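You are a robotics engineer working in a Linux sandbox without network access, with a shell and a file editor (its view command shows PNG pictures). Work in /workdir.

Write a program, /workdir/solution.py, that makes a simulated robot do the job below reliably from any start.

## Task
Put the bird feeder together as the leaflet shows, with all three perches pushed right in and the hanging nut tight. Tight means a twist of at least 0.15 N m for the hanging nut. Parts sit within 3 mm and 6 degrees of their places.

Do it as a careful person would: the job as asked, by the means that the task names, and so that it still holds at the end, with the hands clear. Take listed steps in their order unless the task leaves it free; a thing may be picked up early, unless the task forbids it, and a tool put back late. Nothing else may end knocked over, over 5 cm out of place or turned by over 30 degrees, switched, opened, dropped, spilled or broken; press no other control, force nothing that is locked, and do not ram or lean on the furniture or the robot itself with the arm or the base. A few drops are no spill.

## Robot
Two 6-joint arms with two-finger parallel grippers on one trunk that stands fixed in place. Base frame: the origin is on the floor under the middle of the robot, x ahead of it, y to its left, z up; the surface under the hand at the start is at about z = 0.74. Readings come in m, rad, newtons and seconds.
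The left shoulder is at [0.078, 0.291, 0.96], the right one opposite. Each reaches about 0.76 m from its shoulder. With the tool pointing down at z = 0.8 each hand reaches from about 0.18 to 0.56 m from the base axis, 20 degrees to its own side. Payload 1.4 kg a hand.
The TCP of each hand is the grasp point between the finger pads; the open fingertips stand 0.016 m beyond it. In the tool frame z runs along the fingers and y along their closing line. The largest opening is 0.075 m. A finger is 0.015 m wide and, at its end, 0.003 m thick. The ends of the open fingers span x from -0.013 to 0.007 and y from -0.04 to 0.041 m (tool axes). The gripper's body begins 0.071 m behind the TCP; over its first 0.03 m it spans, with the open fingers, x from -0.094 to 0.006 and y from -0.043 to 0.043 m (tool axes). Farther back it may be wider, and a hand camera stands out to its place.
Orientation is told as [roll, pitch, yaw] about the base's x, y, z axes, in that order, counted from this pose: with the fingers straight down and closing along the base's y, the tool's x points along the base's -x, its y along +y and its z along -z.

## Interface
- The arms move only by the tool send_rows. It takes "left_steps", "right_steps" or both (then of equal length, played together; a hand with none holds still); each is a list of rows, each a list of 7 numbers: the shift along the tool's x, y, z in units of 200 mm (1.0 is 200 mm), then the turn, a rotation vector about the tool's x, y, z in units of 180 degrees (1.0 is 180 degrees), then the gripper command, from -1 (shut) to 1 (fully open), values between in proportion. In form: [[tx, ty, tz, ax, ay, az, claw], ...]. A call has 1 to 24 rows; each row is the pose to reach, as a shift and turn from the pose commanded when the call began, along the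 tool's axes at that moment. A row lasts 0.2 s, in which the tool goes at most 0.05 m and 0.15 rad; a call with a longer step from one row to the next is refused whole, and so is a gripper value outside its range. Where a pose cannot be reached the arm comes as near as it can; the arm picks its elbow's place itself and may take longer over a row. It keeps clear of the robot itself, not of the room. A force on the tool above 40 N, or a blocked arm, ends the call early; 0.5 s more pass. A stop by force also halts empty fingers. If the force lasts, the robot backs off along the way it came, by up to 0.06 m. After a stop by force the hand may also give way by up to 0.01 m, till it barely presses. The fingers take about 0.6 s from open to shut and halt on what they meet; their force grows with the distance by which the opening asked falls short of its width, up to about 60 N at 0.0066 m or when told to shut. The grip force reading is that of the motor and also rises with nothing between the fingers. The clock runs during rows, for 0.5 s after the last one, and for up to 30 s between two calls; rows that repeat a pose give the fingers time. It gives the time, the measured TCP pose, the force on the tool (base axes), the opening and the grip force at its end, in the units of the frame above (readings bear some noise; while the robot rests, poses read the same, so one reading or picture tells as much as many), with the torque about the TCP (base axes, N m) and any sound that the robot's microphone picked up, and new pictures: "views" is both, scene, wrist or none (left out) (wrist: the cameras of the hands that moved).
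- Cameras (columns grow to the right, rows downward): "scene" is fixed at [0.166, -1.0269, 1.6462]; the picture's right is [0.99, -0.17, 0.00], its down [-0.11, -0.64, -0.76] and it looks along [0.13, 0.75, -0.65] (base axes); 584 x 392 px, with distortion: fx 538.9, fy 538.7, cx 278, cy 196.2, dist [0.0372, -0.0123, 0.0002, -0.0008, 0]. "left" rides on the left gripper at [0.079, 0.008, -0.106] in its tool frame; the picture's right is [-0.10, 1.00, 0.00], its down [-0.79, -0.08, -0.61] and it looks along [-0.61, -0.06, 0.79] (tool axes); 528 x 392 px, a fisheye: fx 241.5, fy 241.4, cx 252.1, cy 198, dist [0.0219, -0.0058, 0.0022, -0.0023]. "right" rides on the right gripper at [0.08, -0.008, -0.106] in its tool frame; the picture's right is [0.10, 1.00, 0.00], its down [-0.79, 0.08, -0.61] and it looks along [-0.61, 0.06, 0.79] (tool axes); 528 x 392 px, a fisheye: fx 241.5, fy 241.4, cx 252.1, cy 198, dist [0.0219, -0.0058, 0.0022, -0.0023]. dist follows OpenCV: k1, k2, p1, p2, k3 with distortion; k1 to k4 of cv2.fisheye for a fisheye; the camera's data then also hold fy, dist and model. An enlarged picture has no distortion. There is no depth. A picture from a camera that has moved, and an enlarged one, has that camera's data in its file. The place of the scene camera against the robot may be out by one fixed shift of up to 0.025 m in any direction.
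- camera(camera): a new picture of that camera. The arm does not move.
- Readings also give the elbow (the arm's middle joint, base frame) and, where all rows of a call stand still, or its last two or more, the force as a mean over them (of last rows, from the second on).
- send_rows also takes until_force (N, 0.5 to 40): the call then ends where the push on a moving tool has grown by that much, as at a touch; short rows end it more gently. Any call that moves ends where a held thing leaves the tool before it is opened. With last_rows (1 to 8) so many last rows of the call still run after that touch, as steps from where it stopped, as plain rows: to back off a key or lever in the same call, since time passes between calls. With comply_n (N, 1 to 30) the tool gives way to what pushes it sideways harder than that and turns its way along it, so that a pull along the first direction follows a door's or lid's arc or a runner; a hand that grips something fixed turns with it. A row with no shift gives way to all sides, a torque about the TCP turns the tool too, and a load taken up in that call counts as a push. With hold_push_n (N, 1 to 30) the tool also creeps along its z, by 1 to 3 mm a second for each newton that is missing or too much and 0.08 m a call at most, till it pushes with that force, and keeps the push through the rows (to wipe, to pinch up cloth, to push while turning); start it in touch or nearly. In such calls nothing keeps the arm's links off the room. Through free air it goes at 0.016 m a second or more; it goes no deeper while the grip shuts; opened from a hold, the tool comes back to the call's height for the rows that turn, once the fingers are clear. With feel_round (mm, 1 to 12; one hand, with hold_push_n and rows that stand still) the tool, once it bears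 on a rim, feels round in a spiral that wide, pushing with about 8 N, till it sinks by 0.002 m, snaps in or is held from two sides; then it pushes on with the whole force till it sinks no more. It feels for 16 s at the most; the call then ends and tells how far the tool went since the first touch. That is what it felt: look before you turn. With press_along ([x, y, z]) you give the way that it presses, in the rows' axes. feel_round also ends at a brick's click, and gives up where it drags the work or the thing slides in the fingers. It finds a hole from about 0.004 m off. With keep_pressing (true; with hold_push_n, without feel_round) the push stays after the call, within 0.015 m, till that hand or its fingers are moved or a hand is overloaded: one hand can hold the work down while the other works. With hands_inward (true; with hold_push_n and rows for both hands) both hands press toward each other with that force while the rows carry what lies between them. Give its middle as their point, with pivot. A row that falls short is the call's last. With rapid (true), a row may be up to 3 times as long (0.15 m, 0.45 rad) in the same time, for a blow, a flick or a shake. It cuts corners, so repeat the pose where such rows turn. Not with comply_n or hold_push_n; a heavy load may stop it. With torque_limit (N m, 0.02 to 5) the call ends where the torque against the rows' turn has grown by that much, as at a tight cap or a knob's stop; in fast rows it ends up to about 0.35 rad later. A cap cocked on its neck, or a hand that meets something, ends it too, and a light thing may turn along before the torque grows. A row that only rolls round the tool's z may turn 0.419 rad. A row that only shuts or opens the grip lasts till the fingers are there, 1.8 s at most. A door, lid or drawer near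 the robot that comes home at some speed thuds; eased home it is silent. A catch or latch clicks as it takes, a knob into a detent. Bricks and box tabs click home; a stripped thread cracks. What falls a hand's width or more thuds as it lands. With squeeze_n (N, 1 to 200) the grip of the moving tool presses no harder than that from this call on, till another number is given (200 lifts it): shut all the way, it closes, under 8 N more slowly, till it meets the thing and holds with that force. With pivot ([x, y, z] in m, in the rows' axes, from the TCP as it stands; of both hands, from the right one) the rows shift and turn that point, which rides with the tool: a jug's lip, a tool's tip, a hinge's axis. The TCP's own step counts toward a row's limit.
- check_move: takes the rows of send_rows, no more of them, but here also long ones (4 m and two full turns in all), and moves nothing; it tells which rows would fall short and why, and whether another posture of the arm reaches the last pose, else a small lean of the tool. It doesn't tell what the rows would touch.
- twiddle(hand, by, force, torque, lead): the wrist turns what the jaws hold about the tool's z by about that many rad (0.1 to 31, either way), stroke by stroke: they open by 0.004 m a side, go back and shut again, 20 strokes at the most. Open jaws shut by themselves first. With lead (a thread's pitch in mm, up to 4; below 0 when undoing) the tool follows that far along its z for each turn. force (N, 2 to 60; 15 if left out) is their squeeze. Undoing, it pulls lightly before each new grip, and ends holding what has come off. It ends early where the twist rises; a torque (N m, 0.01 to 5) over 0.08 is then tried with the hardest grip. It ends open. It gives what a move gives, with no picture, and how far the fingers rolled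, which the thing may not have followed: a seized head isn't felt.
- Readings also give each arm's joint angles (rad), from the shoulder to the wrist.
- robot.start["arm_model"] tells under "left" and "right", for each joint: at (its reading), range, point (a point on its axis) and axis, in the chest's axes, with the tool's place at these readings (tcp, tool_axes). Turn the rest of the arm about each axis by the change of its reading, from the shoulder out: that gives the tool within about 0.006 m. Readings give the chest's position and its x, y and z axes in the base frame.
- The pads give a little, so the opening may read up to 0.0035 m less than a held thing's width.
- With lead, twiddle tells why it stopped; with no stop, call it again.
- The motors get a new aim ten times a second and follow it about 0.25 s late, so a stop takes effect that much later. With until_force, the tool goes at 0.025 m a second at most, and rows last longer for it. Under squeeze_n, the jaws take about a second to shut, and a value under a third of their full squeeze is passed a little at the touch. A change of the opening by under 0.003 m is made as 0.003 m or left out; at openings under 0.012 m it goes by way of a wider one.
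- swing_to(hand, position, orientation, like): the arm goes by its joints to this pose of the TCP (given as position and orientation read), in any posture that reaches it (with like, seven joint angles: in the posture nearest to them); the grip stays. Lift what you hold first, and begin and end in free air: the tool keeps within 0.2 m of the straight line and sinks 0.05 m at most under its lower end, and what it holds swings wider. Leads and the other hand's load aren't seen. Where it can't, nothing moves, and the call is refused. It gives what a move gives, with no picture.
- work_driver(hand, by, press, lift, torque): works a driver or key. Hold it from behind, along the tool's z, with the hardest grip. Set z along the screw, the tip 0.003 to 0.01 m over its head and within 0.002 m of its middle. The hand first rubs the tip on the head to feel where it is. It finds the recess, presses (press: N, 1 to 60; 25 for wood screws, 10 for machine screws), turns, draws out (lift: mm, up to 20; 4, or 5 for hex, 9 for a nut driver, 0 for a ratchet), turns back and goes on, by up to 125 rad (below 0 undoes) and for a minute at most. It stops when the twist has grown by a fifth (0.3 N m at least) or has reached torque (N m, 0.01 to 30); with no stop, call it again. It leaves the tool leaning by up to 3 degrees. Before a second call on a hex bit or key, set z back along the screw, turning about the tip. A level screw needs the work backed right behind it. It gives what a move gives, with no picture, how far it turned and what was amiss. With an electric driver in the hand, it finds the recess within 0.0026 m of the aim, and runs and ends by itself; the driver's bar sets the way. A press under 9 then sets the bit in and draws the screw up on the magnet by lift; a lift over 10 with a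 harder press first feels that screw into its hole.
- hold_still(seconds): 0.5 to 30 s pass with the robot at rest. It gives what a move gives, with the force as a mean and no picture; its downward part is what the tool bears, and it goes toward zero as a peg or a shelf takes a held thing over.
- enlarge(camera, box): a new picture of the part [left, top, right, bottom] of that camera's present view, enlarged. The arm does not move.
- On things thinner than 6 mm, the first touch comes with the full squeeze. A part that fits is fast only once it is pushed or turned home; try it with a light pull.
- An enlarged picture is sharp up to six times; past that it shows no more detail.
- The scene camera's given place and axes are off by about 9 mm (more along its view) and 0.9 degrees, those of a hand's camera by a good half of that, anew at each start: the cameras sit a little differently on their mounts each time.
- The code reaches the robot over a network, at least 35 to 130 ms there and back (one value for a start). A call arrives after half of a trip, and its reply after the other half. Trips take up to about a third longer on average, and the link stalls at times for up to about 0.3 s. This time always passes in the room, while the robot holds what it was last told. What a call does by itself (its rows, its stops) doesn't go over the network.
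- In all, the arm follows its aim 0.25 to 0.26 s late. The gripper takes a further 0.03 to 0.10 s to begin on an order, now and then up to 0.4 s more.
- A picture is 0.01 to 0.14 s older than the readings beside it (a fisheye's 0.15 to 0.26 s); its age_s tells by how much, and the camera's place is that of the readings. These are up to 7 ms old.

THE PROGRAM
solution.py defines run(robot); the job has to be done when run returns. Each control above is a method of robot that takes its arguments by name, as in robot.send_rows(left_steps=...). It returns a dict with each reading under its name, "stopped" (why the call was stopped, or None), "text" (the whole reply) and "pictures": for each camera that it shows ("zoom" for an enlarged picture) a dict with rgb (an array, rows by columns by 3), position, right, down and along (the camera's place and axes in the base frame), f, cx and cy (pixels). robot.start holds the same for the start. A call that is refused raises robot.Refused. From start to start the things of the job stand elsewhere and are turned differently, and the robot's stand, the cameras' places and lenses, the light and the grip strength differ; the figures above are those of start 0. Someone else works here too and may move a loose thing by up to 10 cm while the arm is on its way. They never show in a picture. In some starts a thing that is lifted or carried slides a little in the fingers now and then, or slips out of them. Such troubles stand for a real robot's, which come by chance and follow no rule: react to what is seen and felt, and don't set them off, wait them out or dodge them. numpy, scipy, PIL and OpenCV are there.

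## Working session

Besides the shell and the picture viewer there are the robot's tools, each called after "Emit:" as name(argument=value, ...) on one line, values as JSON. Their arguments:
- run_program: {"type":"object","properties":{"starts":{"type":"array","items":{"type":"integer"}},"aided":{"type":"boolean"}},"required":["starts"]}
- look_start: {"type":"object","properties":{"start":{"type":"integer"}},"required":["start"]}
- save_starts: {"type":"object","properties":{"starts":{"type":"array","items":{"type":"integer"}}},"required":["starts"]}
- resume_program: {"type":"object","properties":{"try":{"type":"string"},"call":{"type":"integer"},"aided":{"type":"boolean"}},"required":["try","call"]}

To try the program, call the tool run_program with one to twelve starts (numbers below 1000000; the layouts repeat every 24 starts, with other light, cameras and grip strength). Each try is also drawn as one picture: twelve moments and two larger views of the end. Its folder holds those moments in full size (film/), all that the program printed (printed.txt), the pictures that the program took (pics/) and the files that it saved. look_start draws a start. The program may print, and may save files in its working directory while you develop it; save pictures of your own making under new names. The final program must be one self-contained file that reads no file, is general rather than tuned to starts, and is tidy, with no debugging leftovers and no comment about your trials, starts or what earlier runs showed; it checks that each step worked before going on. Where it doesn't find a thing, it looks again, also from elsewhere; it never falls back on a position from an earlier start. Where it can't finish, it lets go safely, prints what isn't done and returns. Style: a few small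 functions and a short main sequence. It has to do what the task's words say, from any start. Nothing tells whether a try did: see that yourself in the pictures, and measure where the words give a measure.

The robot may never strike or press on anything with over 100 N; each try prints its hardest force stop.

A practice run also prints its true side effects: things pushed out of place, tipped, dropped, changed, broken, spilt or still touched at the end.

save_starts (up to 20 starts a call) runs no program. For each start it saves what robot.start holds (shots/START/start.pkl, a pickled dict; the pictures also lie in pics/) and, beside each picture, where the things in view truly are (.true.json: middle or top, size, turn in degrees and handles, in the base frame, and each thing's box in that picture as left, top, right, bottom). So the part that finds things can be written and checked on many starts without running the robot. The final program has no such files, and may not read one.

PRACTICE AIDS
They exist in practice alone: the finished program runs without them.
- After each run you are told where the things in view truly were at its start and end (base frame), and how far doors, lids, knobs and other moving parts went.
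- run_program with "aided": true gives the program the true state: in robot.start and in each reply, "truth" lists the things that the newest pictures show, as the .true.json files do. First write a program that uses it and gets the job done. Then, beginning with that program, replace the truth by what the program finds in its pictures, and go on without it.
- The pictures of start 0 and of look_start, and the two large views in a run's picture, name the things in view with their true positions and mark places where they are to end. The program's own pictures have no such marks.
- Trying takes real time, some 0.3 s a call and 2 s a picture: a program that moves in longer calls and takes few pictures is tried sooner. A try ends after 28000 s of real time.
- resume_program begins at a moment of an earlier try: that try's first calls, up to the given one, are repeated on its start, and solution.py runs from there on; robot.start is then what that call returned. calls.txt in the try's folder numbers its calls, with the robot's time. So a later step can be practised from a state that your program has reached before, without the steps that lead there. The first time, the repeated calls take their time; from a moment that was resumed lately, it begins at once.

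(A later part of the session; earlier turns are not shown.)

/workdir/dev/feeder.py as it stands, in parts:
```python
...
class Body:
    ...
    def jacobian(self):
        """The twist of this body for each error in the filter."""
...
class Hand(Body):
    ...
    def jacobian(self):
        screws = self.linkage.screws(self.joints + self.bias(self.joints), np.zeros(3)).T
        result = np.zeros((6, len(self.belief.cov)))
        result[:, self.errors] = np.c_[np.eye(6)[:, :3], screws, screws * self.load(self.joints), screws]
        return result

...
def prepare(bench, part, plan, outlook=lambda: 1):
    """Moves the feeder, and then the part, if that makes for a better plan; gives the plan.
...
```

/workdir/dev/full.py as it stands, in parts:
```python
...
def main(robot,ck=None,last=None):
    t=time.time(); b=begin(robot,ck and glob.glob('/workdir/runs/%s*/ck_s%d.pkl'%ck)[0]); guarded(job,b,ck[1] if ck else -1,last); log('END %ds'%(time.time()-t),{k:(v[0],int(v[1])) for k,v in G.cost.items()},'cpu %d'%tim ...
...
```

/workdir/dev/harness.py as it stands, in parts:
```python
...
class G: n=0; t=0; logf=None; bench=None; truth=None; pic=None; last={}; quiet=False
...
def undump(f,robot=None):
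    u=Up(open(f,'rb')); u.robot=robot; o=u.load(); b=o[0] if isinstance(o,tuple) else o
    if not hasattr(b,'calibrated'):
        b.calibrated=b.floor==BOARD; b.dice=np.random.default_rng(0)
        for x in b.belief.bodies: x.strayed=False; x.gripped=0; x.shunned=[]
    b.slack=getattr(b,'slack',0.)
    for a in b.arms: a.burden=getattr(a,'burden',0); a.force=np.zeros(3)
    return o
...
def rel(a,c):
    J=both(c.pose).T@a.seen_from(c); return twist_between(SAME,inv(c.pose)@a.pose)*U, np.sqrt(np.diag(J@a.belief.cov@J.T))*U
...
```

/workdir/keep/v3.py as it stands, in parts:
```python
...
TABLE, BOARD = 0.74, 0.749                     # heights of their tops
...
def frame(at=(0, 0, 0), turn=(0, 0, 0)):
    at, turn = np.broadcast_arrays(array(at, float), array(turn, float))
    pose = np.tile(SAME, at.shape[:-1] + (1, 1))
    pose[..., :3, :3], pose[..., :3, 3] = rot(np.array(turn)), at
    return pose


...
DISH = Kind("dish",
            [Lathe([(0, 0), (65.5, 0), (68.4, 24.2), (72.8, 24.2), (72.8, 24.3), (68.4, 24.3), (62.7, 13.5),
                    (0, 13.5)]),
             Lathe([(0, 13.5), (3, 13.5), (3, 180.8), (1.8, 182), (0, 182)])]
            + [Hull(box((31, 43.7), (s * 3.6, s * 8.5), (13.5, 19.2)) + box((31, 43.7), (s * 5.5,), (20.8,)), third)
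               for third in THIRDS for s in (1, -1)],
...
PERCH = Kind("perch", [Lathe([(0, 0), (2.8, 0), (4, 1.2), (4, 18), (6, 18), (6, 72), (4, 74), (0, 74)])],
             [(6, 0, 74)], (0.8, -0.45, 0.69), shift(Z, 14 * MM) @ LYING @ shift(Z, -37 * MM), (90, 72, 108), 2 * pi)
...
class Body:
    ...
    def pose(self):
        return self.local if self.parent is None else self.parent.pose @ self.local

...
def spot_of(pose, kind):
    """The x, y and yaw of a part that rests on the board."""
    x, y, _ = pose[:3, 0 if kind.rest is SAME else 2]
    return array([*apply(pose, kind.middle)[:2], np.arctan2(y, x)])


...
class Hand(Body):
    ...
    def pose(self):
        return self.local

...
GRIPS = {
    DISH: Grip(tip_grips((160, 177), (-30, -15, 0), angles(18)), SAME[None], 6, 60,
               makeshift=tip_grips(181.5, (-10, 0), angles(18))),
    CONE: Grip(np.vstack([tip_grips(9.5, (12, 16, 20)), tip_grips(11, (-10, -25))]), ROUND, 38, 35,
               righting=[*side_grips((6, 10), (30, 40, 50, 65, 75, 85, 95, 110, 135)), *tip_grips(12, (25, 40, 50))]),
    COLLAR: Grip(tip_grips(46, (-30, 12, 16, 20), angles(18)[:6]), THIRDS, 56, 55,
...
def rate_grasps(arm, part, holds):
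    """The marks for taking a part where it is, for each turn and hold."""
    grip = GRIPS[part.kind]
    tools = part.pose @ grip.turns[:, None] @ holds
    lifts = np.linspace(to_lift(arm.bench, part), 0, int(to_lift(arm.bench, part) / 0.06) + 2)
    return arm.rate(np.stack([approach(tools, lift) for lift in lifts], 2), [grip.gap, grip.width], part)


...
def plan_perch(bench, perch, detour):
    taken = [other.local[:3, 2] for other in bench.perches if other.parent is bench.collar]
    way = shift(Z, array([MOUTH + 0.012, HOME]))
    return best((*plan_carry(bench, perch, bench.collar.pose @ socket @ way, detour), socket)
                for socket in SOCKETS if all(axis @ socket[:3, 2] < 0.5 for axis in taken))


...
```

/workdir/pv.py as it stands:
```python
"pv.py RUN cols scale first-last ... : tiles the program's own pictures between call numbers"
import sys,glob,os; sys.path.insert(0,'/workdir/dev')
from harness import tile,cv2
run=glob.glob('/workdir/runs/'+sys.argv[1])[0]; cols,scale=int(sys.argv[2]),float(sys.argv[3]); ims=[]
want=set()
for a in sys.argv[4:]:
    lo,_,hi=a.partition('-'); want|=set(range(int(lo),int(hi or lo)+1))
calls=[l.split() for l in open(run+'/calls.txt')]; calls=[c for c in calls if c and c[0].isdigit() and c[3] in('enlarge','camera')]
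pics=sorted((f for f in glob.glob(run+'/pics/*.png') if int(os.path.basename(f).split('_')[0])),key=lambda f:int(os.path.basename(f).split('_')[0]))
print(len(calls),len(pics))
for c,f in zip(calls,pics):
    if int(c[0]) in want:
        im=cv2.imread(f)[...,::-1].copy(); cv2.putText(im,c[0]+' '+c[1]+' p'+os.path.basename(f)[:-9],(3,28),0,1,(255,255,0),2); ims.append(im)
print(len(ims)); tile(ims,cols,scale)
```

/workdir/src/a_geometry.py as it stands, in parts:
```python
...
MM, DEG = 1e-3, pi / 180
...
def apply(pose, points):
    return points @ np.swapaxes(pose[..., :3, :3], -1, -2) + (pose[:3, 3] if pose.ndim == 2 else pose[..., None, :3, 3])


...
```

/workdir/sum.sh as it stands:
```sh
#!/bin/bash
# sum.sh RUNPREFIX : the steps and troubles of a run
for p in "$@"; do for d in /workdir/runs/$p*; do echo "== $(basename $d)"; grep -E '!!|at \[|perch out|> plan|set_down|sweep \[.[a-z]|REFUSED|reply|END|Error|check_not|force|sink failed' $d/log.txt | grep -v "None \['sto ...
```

```bash
cd /workdir; cmp solution.py keep/v3.py && echo v3; cat dev/fake.py; tail -60 runs/100_start223/calls.txt | tr '\n' ';'
```

```text
v3
"a kinematic stand-in: perfect perception, for the planning"
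import sys; sys.path.insert(0,'/workdir/dev')
from harness import *
class Fake:
    class Refused(Exception): pass
    def __init__(s,n):
        s.start=pickle.load(open(f'/workdir/shots/{n}/start.pkl','rb')); s.T={h:tool_pose(s.start,h) for h in('left','right')}; s.r=dict(s.start,stopped=None,text='',pictures={}); s.n=0; s.turns=0
    def send_rows(s,**k):
        for h in s.T:
            if h+'_steps' in k:
                R=array(k[h+'_steps']); P=frame(R[:,:3]*.2,R[:,3:6]*pi); d=twist_between(np.r_[SAME[None],P[:-1]],P)
                assert len(R)<=24 and norm(d[:,:3]).max()<.05 and norm(d[:,3:]).max()<.15,(len(R),d)
                arm=getattr(G.bench,h); s.T[h]=s.T[h]@P[-1]
                s.r[h+'_position']=s.T[h][:3,3]; s.r[h+'_orientation']=Rotation.from_matrix(s.T[h][:3,:3]@FINGERS_DOWN[:3,:3]).as_euler('xyz')
                if R[-1,6]>-1: s.r[h+'_finger_gap']=(R[-1,6]+1)/2*.075
                elif 'squeeze_n' in k:
                    near=[p for p in G.bench.parts if p.known and G.bench.distance(apply(arm.pose,Z[None]*.01),[q for q in G.bench.parts if q is not p],False)[0]<.002]
                    p=min(near,key=lambda p:p.kind.radius,default=None)
                    s.r[h+'_finger_gap']=0 if p is None else .005 if p.kind is NUT and p.parent is G.bench.dish else GRIPS[p.kind].width
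                s.turns+='torque_limit' in k; s.r['stopped']='torque' if 'torque_limit' in k and s.turns>20 else None
        return s.r
TILT={}
def truths(n):
    T={}
    for f in sorted(glob.glob(f'/workdir/shots/{n}/pics/*.true.json')):
        d=json.load(open(f)); d=d if isinstance(d,list) else d.get('things',d)
        for t in d: T.setdefault(t['name'].split()[-1],{})[tuple(t['centre'])]=t.get('yaw',0); TILT[t['name'].split()[-1]]=t.get('tilt',0)
    return T
def setup(n,seed=0):
    G.n=0; b=G.bench=Bench(Spy(Fake(n))); T=truths(n); dice=np.random.default_rng(n+100*seed); perch=sorted(T['perch'],key=lambda c:-c[1])
    for a in b.arms:
        F.FRICTION[:]=1e-9; a.values[a.OFFSETS]=dice.normal(0,1,6)*array([.5,.5,.5,3,1,2.5])*DEG; a.read(tool_pose(b.robot.start,a.side))
    for p in b.parts:
        c=perch[b.perches.index(p)] if p.kind is PERCH else list(T[p.kind.name])[0]; yaw=T[p.kind.name][c]*DEG
        p.rest(c[0],c[1],{PERCH:pi,NUT:yaw-pi/2}.get(p.kind,yaw),1)
    b.board=array([perch[0][0]+.069,perch[0][1]+.172])+np.outer((-.5,.5),BOARD_SIZE); b.calibrated=True
    for p in b.parts:
        if p.kind.rest is SAME and TILT[p.kind.name]>3:
            m=p.middle; p.local=frame((*m[:2],TABLE),Z*(pi if m[0]<b.board.mean(0)[0] else 0))@p.kind.lying(TILT[p.kind.name]*DEG); p.strayed=True
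    if seed:
        d=array([dice.uniform(-.022,.004),dice.uniform(-.015,.015),0]); b.board=b.board+d[:2]
        for p in b.parts: p.local=frame(d)@p.local
        for p in b.perches: p.local=frame(Z*dice.uniform(-.0035,.001))@p.local@shift(Z,.037)@spin(Y,dice.normal(0,1.5)*DEG)@shift(Z,-.037)
    for p,c in zip(b.perches,b.cradles): c.local=p.pose; c.known=True
    if seed and dice.uniform()<.6:
        p=[b.cone,b.collar,b.tube,b.roof,b.nut][dice.integers(5)]; s=spot_of(p.pose,p.kind)
        g=free_places(b,p,s+np.c_[dice.uniform(-.07,.07,(50,2)),dice.uniform(-1,1,50)])
        if len(g) and not p.strayed: p.local=g[0]
    b.belief.cov*=1e-2; return b
notes=[]
def wrapf(name,fmt):
    f=getattr(F,name)
    def g(*a,**k):
        t=time.time(); r=f(*a,**k); s=fmt(a,r,time.time()-t)
        if s: notes.append(s)
        return r
    setattr(F,name,g)
wrapf('set_down',lambda a,r,t:'[%s>%.2f,%.2f]'%(a[1].kind.name[:4],*a[1].pose[:2,3]))
wrapf('prepare',lambda a,r,t:'%s:%s%.2f%s'%(a[1].kind.name[:3],r[0].side[0].upper(),a[2](0)[0],'(%ds)'%t if t>20 else ''))
F.FEEDER_WEIGHT=0; F.tenon_shows=lambda *a:False; F.look=lambda arm,part:True; F.find_lugs=lambda arm:None; F.follow_feeder=lambda arm:0.; F.print=lambda s:notes.append('!!'+s); G.moves=False; G.quiet=True
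def job(n,seed=0):
    b=setup(n,seed); notes.clear(); t=time.time()
    for step,part in F.steps(b)[:int(os.environ.get('STEPS',12))]:
        b.slack=0.
        for b.good in (.15,.15,.3):
            try:
                F.free_hands(b); [F.pick_up_fallen(b,p) for p in b.parts*3 if is_amiss(b,p)]; notes.extend(['turn:%.2f'%F.plan_turning(b)[0]] if step is F.tighten else []); dump(b,f'/tmp/fk_{n}.pkl'); getattr(F,step.__name__)(b,part); break
            except Trouble as e: b.slack+=.0015*isinstance(e,Cramped); notes.append('!!%s(%s)'%(e,traceback.extract_tb(e.__traceback__)[-3:][0].name))
        else: break
    else:
        try: F.free_hands(b)
        except Trouble as e: notes.append('!!end %s'%e)
    print(n,' '.join(notes),'| %d calls %ds'%(G.n,time.time()-t),flush=True)
if __name__=='__main__':
    for n in sys.argv[1:]: job(int(n)%24,int(n)//24)
277 400.0 s enlarge;278 400.3 s enlarge;279 400.5 s enlarge;280 400.7 s enlarge;281 400.9 s enlarge;282 401.0 s enlarge;283 431.1 s enlarge;284 431.5 s enlarge;285 431.7 s enlarge;286 431.8 s enlarge;287 432.0 s enlarge;288 432.2 s enlarge;289 462.3 s enlarge;290 462.6 s enlarge;291 462.8 s enlarge;292 463.0 s enlarge;293 463.2 s enlarge;294 463.3 s enlarge;295 493.4 s enlarge;296 493.7 s enlarge;297 494.0 s enlarge;298 494.1 s enlarge;299 494.3 s enlarge;300 494.5 s enlarge;301 524.6 s enlarge;302 525.0 s enlarge;303 525.2 s enlarge;304 525.4 s enlarge;305 525.5 s enlarge;306 525.7 s enlarge;307 555.8 s enlarge;308 556.2 s enlarge;309 556.4 s enlarge;310 556.5 s enlarge;311 556.8 s enlarge;312 556.9 s enlarge;313 587.0 s enlarge;314 587.4 s enlarge;315 587.7 s enlarge;316 587.9 s enlarge;317 588.1 s enlarge;318 588.2 s enlarge;319 618.3 s enlarge;320 618.6 s enlarge;321 618.9 s enlarge;322 619.0 s enlarge;323 619.2 s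 enlarge;324 619.4 s enlarge;325 649.5 s enlarge;326 649.9 s enlarge;327 650.1 s enlarge;328 650.2 s enlarge;329 650.4 s enlarge;330 650.5 s enlarge;331 680.6 s enlarge;332 681.0 s enlarge;333 681.3 s enlarge;334 681.4 s enlarge;335 681.6 s enlarge;336 681.7 s enlarge;
```

View /workdir/runs/100_start223/film.png

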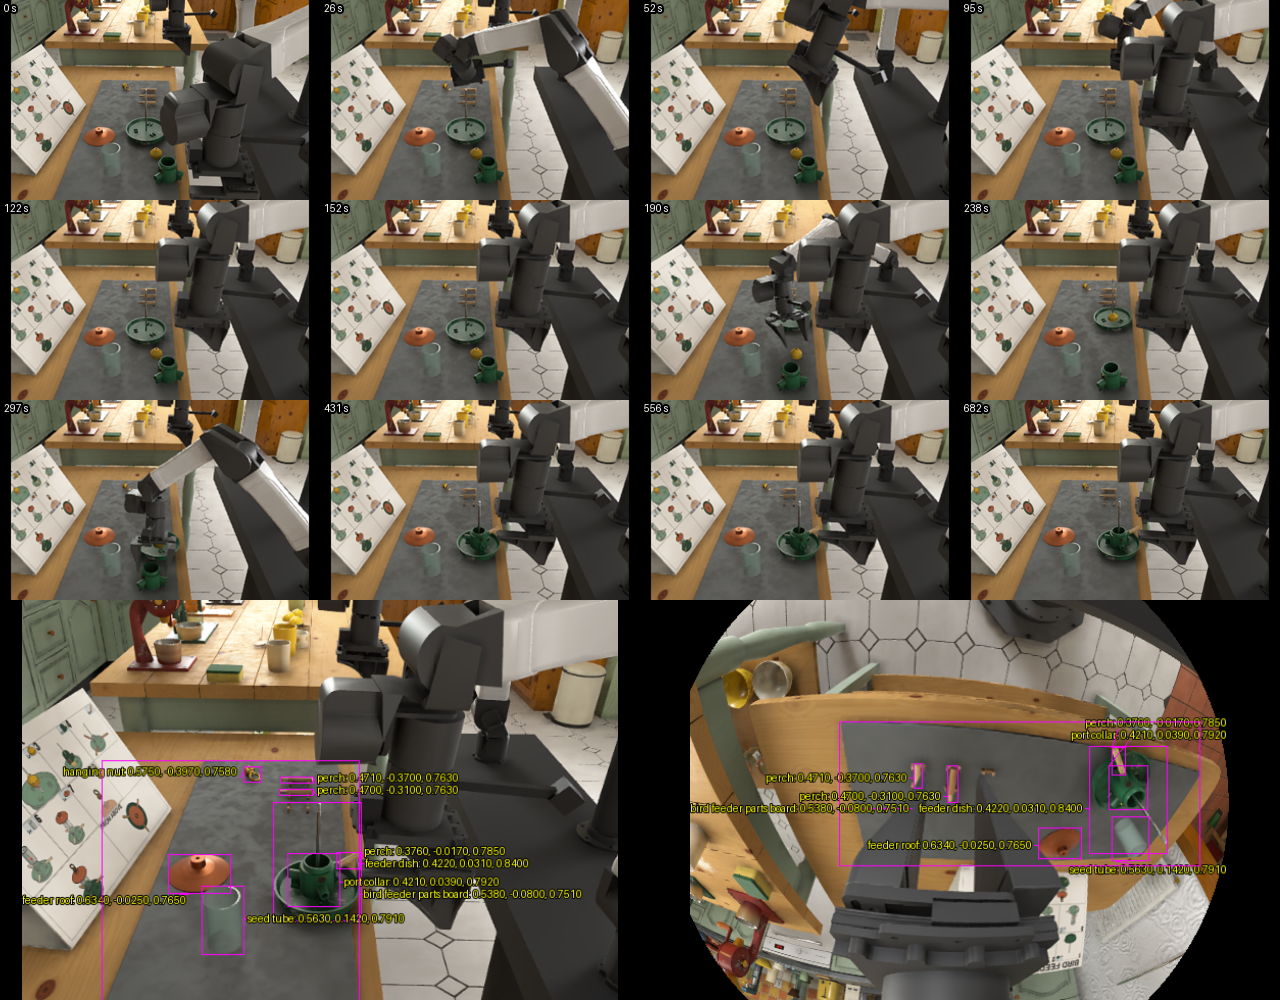

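```bash
cd /workdir && cat > solution.py <<'EOF'
import sys; sys.path.insert(0,'/workdir/dev')
import full
def run(robot):
    full.main(robot,None,5)
EOF
```

```text
(no output)
```

Emit:
save_starts(starts=[223])

```text
shots/223: start.pkl, pics/000_scene.true.json, pics/000_right.true.json, pics/000_left.true.json
```

Emit:
run_program(starts=[223,247,271,295], aided=true)

```text
start 223: the program ran to its end; ended at 621 s after 399 calls; force stops 0; side effects: none; picture: runs/102_start223/film.png
truly, at the start (base frame, m): feeder dish middle [0.468, -0.047, 0.84], turned 101.0 degrees; seed cone middle [0.43, 0.069, 0.762], turned -3.0 degrees; port collar middle [0.388, 0.165, 0.778], turned -107.0 degrees; perch middle [0.47, -0.25, 0.763], turned -90.0 degrees; perch middle [0.47, -0.31, 0.763], turned -90.0 degrees; perch middle [0.471, -0.37, 0.763], turned -90.0 degrees; seed tube middle [0.563, 0.142, 0.791], turned 158.0 degrees; feeder roof middle [0.633, -0.025, 0.765], turned -82.0 degrees; hanging nut middle [0.575, -0.397, 0.758], turned -134.0 degrees; bird feeder parts board middle [0.538, -0.08, 0.751], turned -90.0 degrees
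truly, at the end (base frame, m): feeder dish middle [0.425, -0.132, 0.84], turned 106.0 degrees; seed cone middle [0.424, -0.132, 0.776], turned -46.0 degrees; port collar middle [0.433, -0.129, 0.792], turned 106.0 degrees; perch middle [0.376, -0.085, 0.785], turned -132.0 degrees; perch middle [0.49, -0.113, 0.785], turned 104.0 degrees; perch middle [0.409, -0.197, 0.785], turned -14.0 degrees; seed tube middle [0.563, 0.142, 0.791], turned 158.0 degrees; feeder roof middle [0.634, -0.025, 0.765], turned -82.0 degrees; hanging nut middle [0.575, -0.397, 0.758], turned -134.0 degrees; bird feeder parts board middle [0.538, -0.08, 0.751], turned -90.0 degrees

start 247: the program ran to its end; ended at 653 s after 432 calls; force stops 0; side effects: none; picture: runs/102_start247/film.png
truly, at the start (base frame, m): feeder dish middle [0.468, -0.047, 0.84], turned 101.0 degrees; seed cone middle [0.43, 0.069, 0.762], turned -3.0 degrees; port collar middle [0.388, 0.165, 0.778], turned -107.0 degrees; perch middle [0.47, -0.25, 0.763], turned -90.0 degrees; perch middle [0.47, -0.31, 0.763], turned -90.0 degrees; perch middle [0.471, -0.37, 0.763], turned -90.0 degrees; seed tube middle [0.563, 0.142, 0.791], turned 158.0 degrees; feeder roof middle [0.633, -0.025, 0.765], turned -82.0 degrees; hanging nut middle [0.575, -0.397, 0.758], turned -134.0 degrees; bird feeder parts board middle [0.538, -0.08, 0.751], turned -90.0 degrees
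truly, at the end (base frame, m): feeder dish middle [0.445, -0.039, 0.84], turned 126.0 degrees; seed cone middle [0.445, -0.039, 0.776], turned 14.0 degrees; port collar middle [0.452, -0.033, 0.792], turned 126.0 degrees; perch middle [0.5, 0.002, 0.784], turned 128.0 degrees; perch middle [0.384, -0.011, 0.785], turned -112.0 degrees; perch middle [0.453, -0.105, 0.785], turned 7.0 degrees; seed tube middle [0.563, 0.142, 0.791], turned 158.0 degrees; feeder roof middle [0.634, -0.025, 0.765], turned -82.0 degrees; hanging nut middle [0.575, -0.397, 0.758], turned -134.0 degrees; bird feeder parts board middle [0.538, -0.08, 0.751], turned -90.0 degrees

start 271: the program ran to its end; ended at 658 s after 392 calls; force stops 0; side effects: none; picture: runs/102_start271/film.png
truly, at the start (base frame, m): feeder dish middle [0.468, -0.047, 0.84], turned 101.0 degrees; seed cone middle [0.43, 0.069, 0.762], turned -3.0 degrees; port collar middle [0.388, 0.165, 0.778], turned -107.0 degrees; perch middle [0.47, -0.25, 0.763], turned -90.0 degrees; perch middle [0.47, -0.31, 0.763], turned -90.0 degrees; perch middle [0.471, -0.37, 0.763], turned -90.0 degrees; seed tube middle [0.563, 0.142, 0.791], turned 158.0 degrees; feeder roof middle [0.633, -0.025, 0.765], turned -82.0 degrees; hanging nut middle [0.575, -0.397, 0.758], turned -134.0 degrees
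truly, at the end (base frame, m): feeder dish middle [0.448, 0.107, 0.84], turned -59.0 degrees; seed cone middle [0.448, 0.108, 0.776], turned 29.0 degrees; port collar middle [0.441, 0.104, 0.792], turned -59.0 degrees; perch middle [0.447, 0.176, 0.785], turned -177.0 degrees; perch middle [0.507, 0.075, 0.785], turned 59.0 degrees; perch middle [0.391, 0.073, 0.785], turned -58.0 degrees; seed tube middle [0.563, 0.142, 0.791], turned 158.0 degrees; feeder roof middle [0.634, -0.025, 0.765], turned -82.0 degrees; hanging nut middle [0.575, -0.397, 0.758], turned -134.0 degrees; bird feeder parts board middle [0.538, -0.08, 0.751], turned -90.0 degrees

start 295: the program ran to its end; ended at 697 s after 468 calls; force stops 0; side effects: none; picture: runs/102_start295/film.png
truly, at the start (base frame, m): feeder dish middle [0.468, -0.047, 0.84], turned 101.0 degrees; seed cone middle [0.43, 0.069, 0.762], turned -3.0 degrees; port collar middle [0.388, 0.165, 0.778], turned -107.0 degrees; perch middle [0.47, -0.25, 0.763], turned -90.0 degrees; perch middle [0.47, -0.31, 0.763], turned -90.0 degrees; perch middle [0.471, -0.37, 0.763], turned -90.0 degrees; seed tube middle [0.563, 0.142, 0.791], turned 158.0 degrees; feeder roof middle [0.633, -0.025, 0.765], turned -82.0 degrees; hanging nut middle [0.575, -0.397, 0.758], turned -134.0 degrees
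truly, at the end (base frame, m): feeder dish middle [0.485, -0.127, 0.84], turned -104.0 degrees; seed cone middle [0.484, -0.128, 0.776], turned 44.0 degrees; port collar middle [0.477, -0.125, 0.792], turned -104.0 degrees; perch middle [0.503, -0.193, 0.784], turned 14.0 degrees; perch middle [0.533, -0.079, 0.785], turned 135.0 degrees; perch middle [0.42, -0.11, 0.785], turned -104.0 degrees; seed tube middle [0.563, 0.142, 0.791], turned 158.0 degrees; feeder roof middle [0.634, -0.025, 0.765], turned -82.0 degrees; hanging nut middle [0.575, -0.397, 0.758], turned -134.0 degrees; bird feeder parts board middle [0.538, -0.08, 0.751], turned -90.0 degrees
184 trouble: the dish slipped out
235 trouble: the left arm cannot bring the collar there
```

```bash
cd /workdir && cp keep/v3.py solution.py; N=40 W=130 ./sum.sh 102 | grep -v force; cat > /tmp/t.py <<'EOF'
import sys; sys.path.insert(0,'/workdir/dev')
from harness import *
for s in (223,247,271,295):
    b=undump(f'/workdir/runs/102_start{s}/ck_s3.pkl')[0]; G.bench=b
    print(s,'board',b.board.ravel(),'dish',b.dish.middle)
    for p in b.perches[1:]:
        print('  perch',(p.middle*1e3).round(1),p.pose[:3,2],[rate_grasps(a,p,GRIPS[PERCH].poses).max(0).round(2).tolist() for a in b.arms])
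    # put the feeder as in the failed try
    p0=b.perches[0]; now=np.arctan2(*(p0.middle-b.dish.middle)[1::-1]); want=np.arctan2(-.017-.031,.376-.422)
    b.dish.local=frame((.422,.031,BOARD),Z*(want-now+spot_of(b.dish.pose,DISH)[2]))
    print('  moved; perch0',p0.middle,'plan',[('%.2f'%plan_perch(b,b.perches[1],d)[0]) for d in (0,.15)],'dish grasp',[rate_grasps(a,b.dish,GRIPS[DISH].poses).max().round(2) for a in b.arms])
EOF
python3 /tmp/t.py
```

```text
== 102_start223
6  > sweep ['dish']
53  !! has_moved False [-0.2 -0.3 1.1] joints [ 0. 3. -4. 7. 2. 1.]
57  > sweep ['roof', 'collar', 'cone', 'tube', 'perch', 'perch', 'perch', 'nut']
118  > set_down right dish [[0.0, 0.0, 1.0], [0.43, -0.13, 0.75]]
130  > plan cone right 0.40 50s
186  > set_down right dish [[0.0, 0.0, 1.0], [0.44, 0.03, 0.75]]
198  > plan collar left 0.44 67s
244  > plan perch right 0.46 1s
276  !! tenon False n 16 median 1.15 [1.1 1.22]
284  perch out -0.2
294  > plan perch right 0.42 0s
325  !! tenon False n 16 median 1.26 [1.21 1.31]
333  perch out -0.1
350  > set_down right dish [[0.0, 0.0, 1.0], [0.43, -0.13, 0.75]]
357  reply send_rows None ["right hand out of reach, approached as far as the arm can: row 1 (row 1: the arm can't take that pose 
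363  > plan perch right 0.45 92s
387  !! tenon False n 16 median 0.84 [0.66 1.01]
395  perch out 0.4
399  END 812s {'send_rows': (224, 528), 'enlarge': (155, 146), 'camera': (20, 18)} cpu 112
 399  620.6    truth [('dish', 0.0, 0, 0), ('cone', 1.0, 13, 0), ('coll', 8.5, 13, 0), ('perc', 67.9, 27, 94), ('perc', 67.7, 27, 94), ('perc', 66.9, 28, 94)]
== 102_start247
6  > sweep ['dish']
53  !! has_moved False [-0.1 -0.1 1.5] joints [-0. -6. 12. 5. -1. -7.]
57  > sweep ['roof', 'collar', 'cone', 'tube', 'perch', 'perch', 'perch', 'nut']
116  > set_down right dish [[0.0, 0.0, 1.0], [0.45, -0.11, 0.75]]
127  > plan cone right 0.40 45s
182  > set_down right dish [[0.0, 0.0, 1.0], [0.44, 0.03, 0.75]]
189  reply send_rows None ["right hand out of reach, approached as far as the arm can: row 1 (row 1: the arm can't take that pose 
193  > plan collar left 0.46 71s
238  > plan perch right 0.46 1s
277  sink failed
280  sink failed
290  !! tenon False n 16 median 0.98 [0.56 1.46]
298  perch out 1.0
308  > plan perch right 0.44 0s
340  !! tenon False n 16 median 1.19 [0.8 1.27]
348  perch out 0.6
367  > set_down right dish [[0.0, 0.0, 1.0], [0.44, -0.04, 0.75]]
382  > plan perch right 0.43 105s
420  !! tenon False n 16 median 1.30 [1.12 1.33]
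428  perch out 0.8
432  END 882s {'send_rows': (253, 602), 'enlarge': (159, 146), 'camera': (20, 18)} cpu 108
 432  652.6    truth [('dish', 0.0, 0, 0), ('cone', 0.0, 13, 0), ('coll', 9.2, 13, 0), ('perc', 68.6, 26, 94), ('perc', 67.1, 27, 94), ('perc', 66.5, 27, 94)]
== 102_start271
6  > sweep ['dish']
54  !! has_moved False [0.2 0.6 1.7] joints [ 1. -2. 2. 4. 3. 1.]
58  > sweep ['roof', 'collar', 'cone', 'tube', 'perch', 'perch', 'perch', 'nut']
86  > plan cone right 0.29 0s
146  > set_down right dish [[0.0, 0.0, 1.0], [0.44, 0.05, 0.75]]
156  > plan collar left 0.52 57s
202  > plan perch right 0.44 1s
236  !! tenon False n 24 median 1.42 [1.21 1.45]
244  perch out 0.5
263  > set_down left dish [[0.0, 0.0, 1.0], [0.44, 0.13, 0.75]]
278  > plan perch right 0.48 110s
305  !! tenon False n 24 median 1.55 [1.51 1.58]
313  perch out 0.6
331  > set_down left dish [[0.0, 0.0, 1.0], [0.44, 0.12, 0.75]]
344  > plan perch right 0.45 100s
379  !! tenon False n 24 median 1.31 [0.78 1.55]
387  perch out 0.5
392  END 902s {'send_rows': (230, 603), 'enlarge': (147, 152), 'camera': (15, 15)} cpu 125
 392  657.4    truth [('dish', 0.0, 0, 0), ('cone', 1.0, 13, 0), ('coll', 7.6, 13, 0), ('perc', 69.0, 26, 94), ('perc', 67.1, 27, 94), ('perc', 66.4, 27, 94)]
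== 102_start295
6  > sweep ['dish']
53  !! has_moved False [ 0.1 0.2 -0.2] joints [ -5. 11. -14. 15. -4. -0.]
57  > sweep ['roof', 'collar', 'cone', 'tube', 'perch', 'perch', 'perch', 'nut']
120  > set_down right dish [[0.0, 0.0, 1.0], [0.43, -0.14, 0.75]]
131  > plan cone right 0.41 49s
184  reply send_rows stopped in row 5 (right hand): the held thing left the tool; the commanded pose is now the measured one ['sto
184  !! trouble: the dish slipped out
184  at [('attempt', 2182), ('do_step', 2173), ('stack', 2013), ('prepare', 1814), ('arrange', 1755), ('pick', 1613), ('settle', 9
192  > sweep ['dish']
208  > set_down right dish [[0.0, 0.0, 1.0], [0.43, 0.03, 0.75]]
220  > plan collar left 0.37 54s
235  !! trouble: the left arm cannot bring the collar there
235  at [('attempt', 2182), ('do_step', 2173), ('stack', 2019), ('__init__', 1626)]
236  > set_down left collar [[0.0, -0.0, 1.0], [0.39, 0.17, 0.75]]
256  > plan collar left 0.44 0s
303  > plan perch right 0.46 1s
340  !! tenon False n 32 median 1.47 [1.28 1.52]
348  perch out 1.1
357  > plan perch right 0.30 0s
389  !! tenon False n 31 median 1.36 [1.25 1.46]
397  perch out 0.9
415  > set_down right dish [[0.0, 0.0, 1.0], [0.48, -0.12, 0.75]]
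429  > plan perch right 0.47 97s
457  !! tenon False n 30 median 1.49 [1.4 1.54]
465  perch out 0.1
468  END 939s {'send_rows': (263, 598), 'enlarge': (184, 182), 'camera': (21, 20)} cpu 128
 468  696.9    truth [('dish', 0.0, 0, 0), ('cone', 1.4, 13, 0), ('coll', 8.2, 13, 0), ('perc', 68.4, 26, 94), ('perc', 67.9, 27, 94), ('perc', 67.2, 28, 94)]
223 board [ 0.36 -0.49  0.7   0.35] dish [0.44 0.02 0.84]
  perch [ 469.9 -303.4  761. ] [-1.   -0.02 -0.01] [[0.0, 0.0, 0.0, 0.0, 0.0, 0.0, 0.0, 0.0, 0.0, 0.0, 0.0], [0.43, 0.57, 0.54, 0.48, 0.42, 0.0, 0.0, 0.51, 0.53, 0.52, 0.0]]
  perch [ 470.4 -363.6  762.2] [-1.   -0.02 -0.01] [[0.0, 0.0, 0.0, 0.0, 0.0, 0.0, 0.0, 0.0, 0.0, 0.0, 0.0], [0.44, 0.58, 0.54, 0.48, 0.43, 0.0, 0.0, 0.51, 0.53, 0.51, 0.0]]
  moved; perch0 [ 0.38 -0.02  0.79] plan ['0.00', '0.12'] dish grasp [np.float64(0.0), np.float64(1.0)]
247 board [ 0.36 -0.5   0.7   0.34] dish [0.44 0.02 0.84]
  perch [ 470.3 -303.1  760.5] [-1.   -0.02 -0.01] [[0.0, 0.0, 0.0, 0.0, 0.0, 0.0, 0.0, 0.0, 0.0, 0.0, 0.0], [0.42, 0.57, 0.53, 0.48, 0.41, 0.0, 0.0, 0.5, 0.53, 0.52, 0.0]]
  perch [ 470.3 -363.4  762.3] [-1.   -0.02 -0.01] [[0.0, 0.0, 0.0, 0.0, 0.0, 0.0, 0.0, 0.0, 0.0, 0.0, 0.0], [0.42, 0.57, 0.54, 0.48, 0.42, 0.0, 0.0, 0.5, 0.53, 0.51, 0.0]]
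  moved; perch0 [ 0.37 -0.02  0.78] plan ['0.00', '0.10'] dish grasp [np.float64(0.0), np.float64(1.0)]
271 board [ 0.36 -0.5   0.7   0.34] dish [0.44 0.05 0.84]
  perch [ 470.3 -306.3  762.1] [-1.   -0.02 -0.01] [[0.0, 0.0, 0.0, 0.0, 0.0, 0.0, 0.0, 0.0, 0.0, 0.0, 0.0], [0.45, 0.58, 0.55, 0.49, 0.41, 0.0, 0.0, 0.52, 0.54, 0.51, 0.0]]
  perch [ 471.3 -366.4  762.5] [-1.   -0.02 -0.01] [[0.0, 0.0, 0.0, 0.0, 0.0, 0.0, 0.0, 0.0, 0.0, 0.0, 0.0], [0.45, 0.58, 0.55, 0.49, 0.43, 0.0, 0.0, 0.52, 0.54, 0.51, 0.0]]
  moved; perch0 [ 0.38 -0.02  0.78] plan ['0.01', '0.09'] dish grasp [np.float64(0.0), np.float64(1.0)]
295 board [ 0.37 -0.5   0.71  0.34] dish [0.43 0.03 0.84]
  perch [ 470.3 -303.   761.5] [-1.   -0.02 -0.01] [[0.0, 0.0, 0.0, 0.0, 0.0, 0.0, 0.0, 0.0, 0.0, 0.0, 0.0], [0.45, 0.58, 0.55, 0.49, 0.42, 0.0, 0.0, 0.52, 0.54, 0.52, 0.0]]
  perch [ 471.1 -363.3  762.2] [-1.   -0.02 -0.01] [[0.0, 0.0, 0.0, 0.0, 0.0, 0.0, 0.0, 0.0, 0.0, 0.0, 0.0], [0.44, 0.58, 0.55, 0.49, 0.43, 0.0, 0.0, 0.52, 0.54, 0.52, 0.0]]
  moved; perch0 [ 0.37 -0.02  0.78] plan ['0.00', '0.10'] dish grasp [np.float64(0.0), np.float64(1.0)]
```

```bash
cd /workdir && awk '$4=="enlarge"||$4=="camera"{printf "%s ",$1}' runs/100_start223/calls.txt | tr ' ' '\n' | awk '$1>225 && $1<284' | tr '\n' ' '; python3 pv.py '100_start223' 7 0.42 226-288
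```

```text
230 231 234 235 236 237 238 239 240 243 245 249 252 253 258 259 260 266 267 274 275 277 278 279 280 281 282 283 187 187
33
```

View /workdir/pics/m.png

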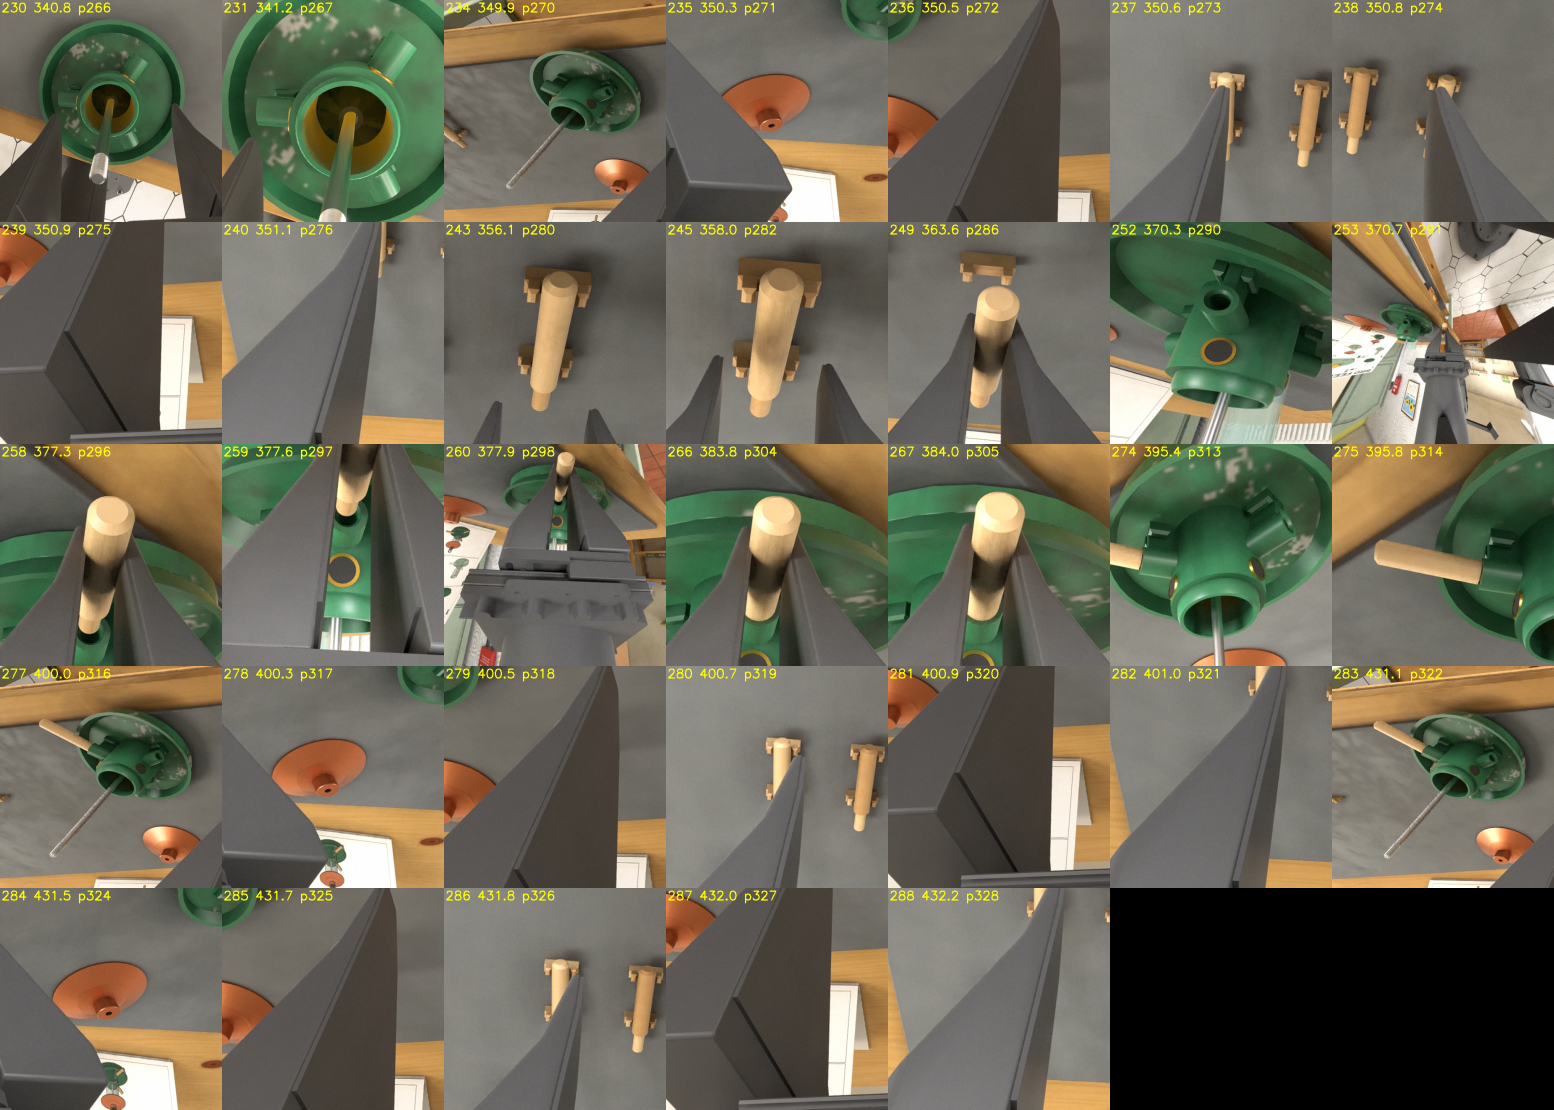

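```bash
cd /workdir && cat > /tmp/t.py <<'EOF'
import sys; sys.path.insert(0,'/workdir/dev')
from harness import *
class Done(Exception): pass
def pick(arm,part,hold,*a): print('   would pick',arm.side,part.kind.name); raise Done
F.pick=pick
for s in map(int,sys.argv[1:]):
    b=undump(f'/workdir/runs/102_start{s}/ck_s3.pkl')[0]; G.bench=b
    p0=b.perches[0]; now=np.arctan2(*(p0.middle-b.dish.middle)[1::-1]); want=np.arctan2(-.017-.031,.376-.422)
    b.dish.local=frame((.422,.031,BOARD),Z*(want-now+spot_of(b.dish.pose,DISH)[2])); p=b.perches[1]; t=time.time()
    print(s,'perch sd',(np.sqrt(np.diag(p.jacobian()@b.belief.cov@p.jacobian().T))*U).round(1),'vs cradle',rel(p,b.cradles[1]))
    try: print(prepare(b,p,lambda d:plan_perch(b,p,d))[0].side)
    except (Done,Trouble) as e: print('  ',repr(e),'%ds'%(time.time()-t))
    here=p.local
    for name,ds in (('down',[frame(-Z*k*MM) for k in (2,4,6,8)]),('along',[frame(X*k*MM) for k in (-12,-8,-4,4,8,12)]),('aside',[frame(Y*k*MM) for k in (2,4,8)])):
        out=[]
        for d in ds:
            p.local=d@here; out.append('%.2f'%rate_grasps(b.right,p,GRIPS[PERCH].poses[:5]).max())
        print('   ',name,out)
    out=[]
    for k in (-15,-10,-5,5,10,15):
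        p.local=frame(apply(here,PERCH.middle),Y*k*DEG)@frame(-apply(here,PERCH.middle))@here; out.append('%.2f'%rate_grasps(b.right,p,GRIPS[PERCH].poses[:5]).max())
    print('    tilt',out)
EOF
python3 /tmp/t.py 223 247 > /tmp/a.txt & python3 /tmp/t.py 271 295; wait; cat /tmp/a.txt; grep -n "^CRADLES" -A6 src/a_geometry.py; grep -n "^PERCH" -A4 src/a_geometry.py; grep -h "see R perch" runs/102_start223/log.txt | head -24 | cut -c1-130
```

```text
271 perch sd [4.8 4.  2.2 3.  0.5 0.4] vs cradle (array([-0., -0., -0.,  0., -0., -0.]), array([0.11, 0.21, 0.13, 0.1 , 0.1 , 0.1 ]))
   would pick right dish
   Done() 23s
    down ['0.54', '0.52', '0.21', '0.00']
    along ['0.00', '0.00', '0.00', '0.82', '0.80', '0.56']
    aside ['0.59', '0.56', '0.56']
    tilt ['0.58', '0.56', '0.58', '0.59', '0.62', '0.62']
295 perch sd [3.3 2.8 0.5 3.  0.3 0.4] vs cradle (array([-0.01,  0.01, -0.02,  0.  ,  0.  ,  0.  ]), array([0.18, 0.27, 0.3 , 0.11, 0.11, 0.1 ]))
   would pick right dish
   Done() 21s
    down ['0.54', '0.47', '0.00', '0.00']
    along ['0.00', '0.00', '0.00', '0.79', '0.78', '0.56']
    aside ['0.58', '0.56', '0.56']
    tilt ['0.55', '0.56', '0.58', '0.59', '0.62', '0.61']
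223 perch sd [3.8 3.2 1.6 3.  0.4 0.4] vs cradle (array([-0.,  0., -0.,  0.,  0.,  0.]), array([0.17, 0.28, 0.17, 0.1 , 0.1 , 0.1 ]))
   would pick right dish
   Done() 23s
    down ['0.54', '0.39', '0.00', '0.00']
    along ['0.00', '0.00', '0.00', '0.75', '0.75', '0.57']
    aside ['0.55', '0.55', '0.55']
    tilt ['0.49', '0.56', '0.57', '0.58', '0.61', '0.61']
247 perch sd [3.8 3.2 1.6 3.  0.5 0.4] vs cradle (array([-0.  ,  0.05, -0.  ,  0.  ,  0.  ,  0.  ]), array([0.16, 0.28, 0.16, 0.1 , 0.1 , 0.1 ]))
   would pick right dish
   Done() 23s
    down ['0.53', '0.29', '0.00', '0.00']
    along ['0.00', '0.00', '0.00', '0.72', '0.72', '0.57']
    aside ['0.54', '0.54', '0.55']
    tilt ['0.43', '0.54', '0.57', '0.58', '0.61', '0.60']
272:CRADLES = Kind("cradles", [], [(11, z, z + 6, shift(X, 9 * MM)) for z in (20, 60.5)], (0, 0, 0))
273-LUGS = Kind("lugs", DISH.solids[2:], [(44, 13.5, 21)], (0, 0, 0), period=DISH.period)
274-ROD = Kind("rod", [Lathe([(0, -41), (2.95, -41), (2.95, -1), (1.9, 0), (0, 0)])], [(3, -40, 0)], (0, 0, 0), cut=-0.04)
275-TIPS = Kind("fingertips",
276-            [Hull(box((6, -6), (s * 37.5, s * 39.8), (16,)) + box((6,), (s * 37.5, s * 44.9), (-11.4,))
277-                  + box((-26.9,), (s * 37.5, s * 39.8), (-11.4,))) for s in (1, -1)],
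278-            [(18, -46, 46, spin(X, pi / 2))], (-1, 0, 0), cut=-0.011)
261:PERCH = Kind("perch", [Lathe([(0, 0), (2.8, 0), (4, 1.2), (4, 18), (6, 18), (6, 72), (4, 74), (0, 74)])],
262-             [(6, 0, 74)], (0.8, -0.45, 0.69), shift(Z, 14 * MM) @ LYING @ shift(Z, -37 * MM), (90, 72, 108), 2 * pi)
263-TUBE = Kind("tube", [Lathe([(24.4, 0), (27.3, 0), (27.3, 85), (24.4, 85)])], [(27.5, 0, 85)], (0, 0.19, -0.04),
264-            falls=(0, 90), clear=True, detail=80)
265-ROOF = Kind("roof", [Lathe([(3.4, 0), (55, 0), (55, 1.9), (28.8, 13), (12.6, 18), (12.6, 32.7), (3.4, 32.7)])],
  72  126.7 see R perch ok agree 0.90 chi 0.2 size 121 vs 0.61 [-1.5  2.3 -0.7  0.  -0.6  0.9] 0.7s
  73  126.7 see R perch ok agree 0.96 chi 6.5 size 122 vs 0.59 [21.4  1.4  1.8 -0.   0.1  0.9] 0.8s
  74  126.7 see R perch NO agree 0.35 chi 1.4 size 81 vs 0.28 [5.7 8.1 1.  0.1 0.  1.4] 0.9s
  75  126.7 see R perch NO agree 0.39 chi 3.4 size 76 vs 0.25 [-7.4 12.4  1.5 -1.6  0.5  3.8] 0.9s
  95  174.6 see R perch ok agree 0.96 chi 0.3 size 90 vs 0.65 [-1.7 -3.6 -0.3  0.  -0.5  1.3] 0.7s
 103  179.0 see R perch ok agree 0.90 chi 0.2 size 122 [-0.4  0.1 -0.1  0.   0.1 -0. ] 0.2s
 104  179.0 see R perch ok agree 0.98 chi 0.1 size 120 [ 0.7  0.3 -0.8 -0.  -0.2  0. ] 0.1s
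 105  179.0 see R perch NO agree 0.00 chi 2.0 size 123 [ 2.3 -2.9 -2.9  0.  -0.8  0.3] 0.1s
 171  279.7 see R perch ok agree 0.90 chi 0.1 size 122 [ 0.1  0.2 -0.  -0.   0.1  0.1] 0.1s
 172  279.7 see R perch ok agree 0.97 chi 0.1 size 120 [ 0.5  0.2 -0.5  0.  -0.1 -0. ] 0.4s
 173  279.7 see R perch ok agree 0.91 chi 3.7 size 123 [ 0.3 -3.5 -1.6  0.1 -0.4 -0.4] 0.1s
 241  389.3 see R perch ok agree 0.93 chi 0.5 size 123 [ 0.5 -0.3  0.2 -0.1 -0.1  0.1] 0.1s
 242  389.3 see R perch NO agree 0.00 chi 0.0 size 120 [0. 0. 0. 0. 0. 0.] 0.1s
 243  389.3 see R perch ok agree 0.90 chi 0.3 size 123 [-0.4 -0.1  0.7  0.  -0.1 -0.1] 0.1s
 247  396.8 see R perch ok agree 0.97 chi 4.7 size 200 [-0.1  1.5 -3.1  0.   0.1  0.2] 0.2s
 249  398.7 see R perch ok agree 0.95 chi 1.5 size 200 [-0.4  0.6 -0.2  0.1  0.1  0.1] 0.2s
 253  404.4 see R perch ok agree 0.93 chi 0.5 size 200 [-0.5  0.3  0.8 -0.   0.3  0.2] 0.2s
 261  418.0 see R perch ok agree 0.96 chi 0.0 size 200 [ 0.  -0.1  0.   0.   0.   0. ] 0.2s
 275  435.8 see R perch ok agree 0.93 chi 0.0 size 200 [-0.  -0.1  0.  -0.  -0.  -0. ] 0.2s
 284  449.2 see R perch ok agree 0.97 chi 0.5 size 177 [ 0.3  0.1  0.5  1.9 -0.1 -1. ] 0.2s
 292  460.3 see R perch ok agree 0.74 chi 0.8 size 123 [-0.8 -0.2  0.9 -0.   0.1  0.1] 0.1s
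 293  460.3 see R perch ok agree 0.88 chi 0.3 size 123 [-0.3 -0.1  0.2  0.  -0.  -0.1] 0.1s
 297  467.2 see R perch ok agree 0.90 chi 3.6 size 200 [-1.8  1.1 -0.8  0.1  0.4  0.1] 0.2s
 299  469.1 see R perch ok agree 0.88 chi 1.0 size 200 [-0.4  0.5 -0.2  0.   0.1  0.1] 0.1s
```

```bash
cd /workdir && python3 pv.py '100_start223' 7 0.42 56-112
```

```text
187 187
42
```

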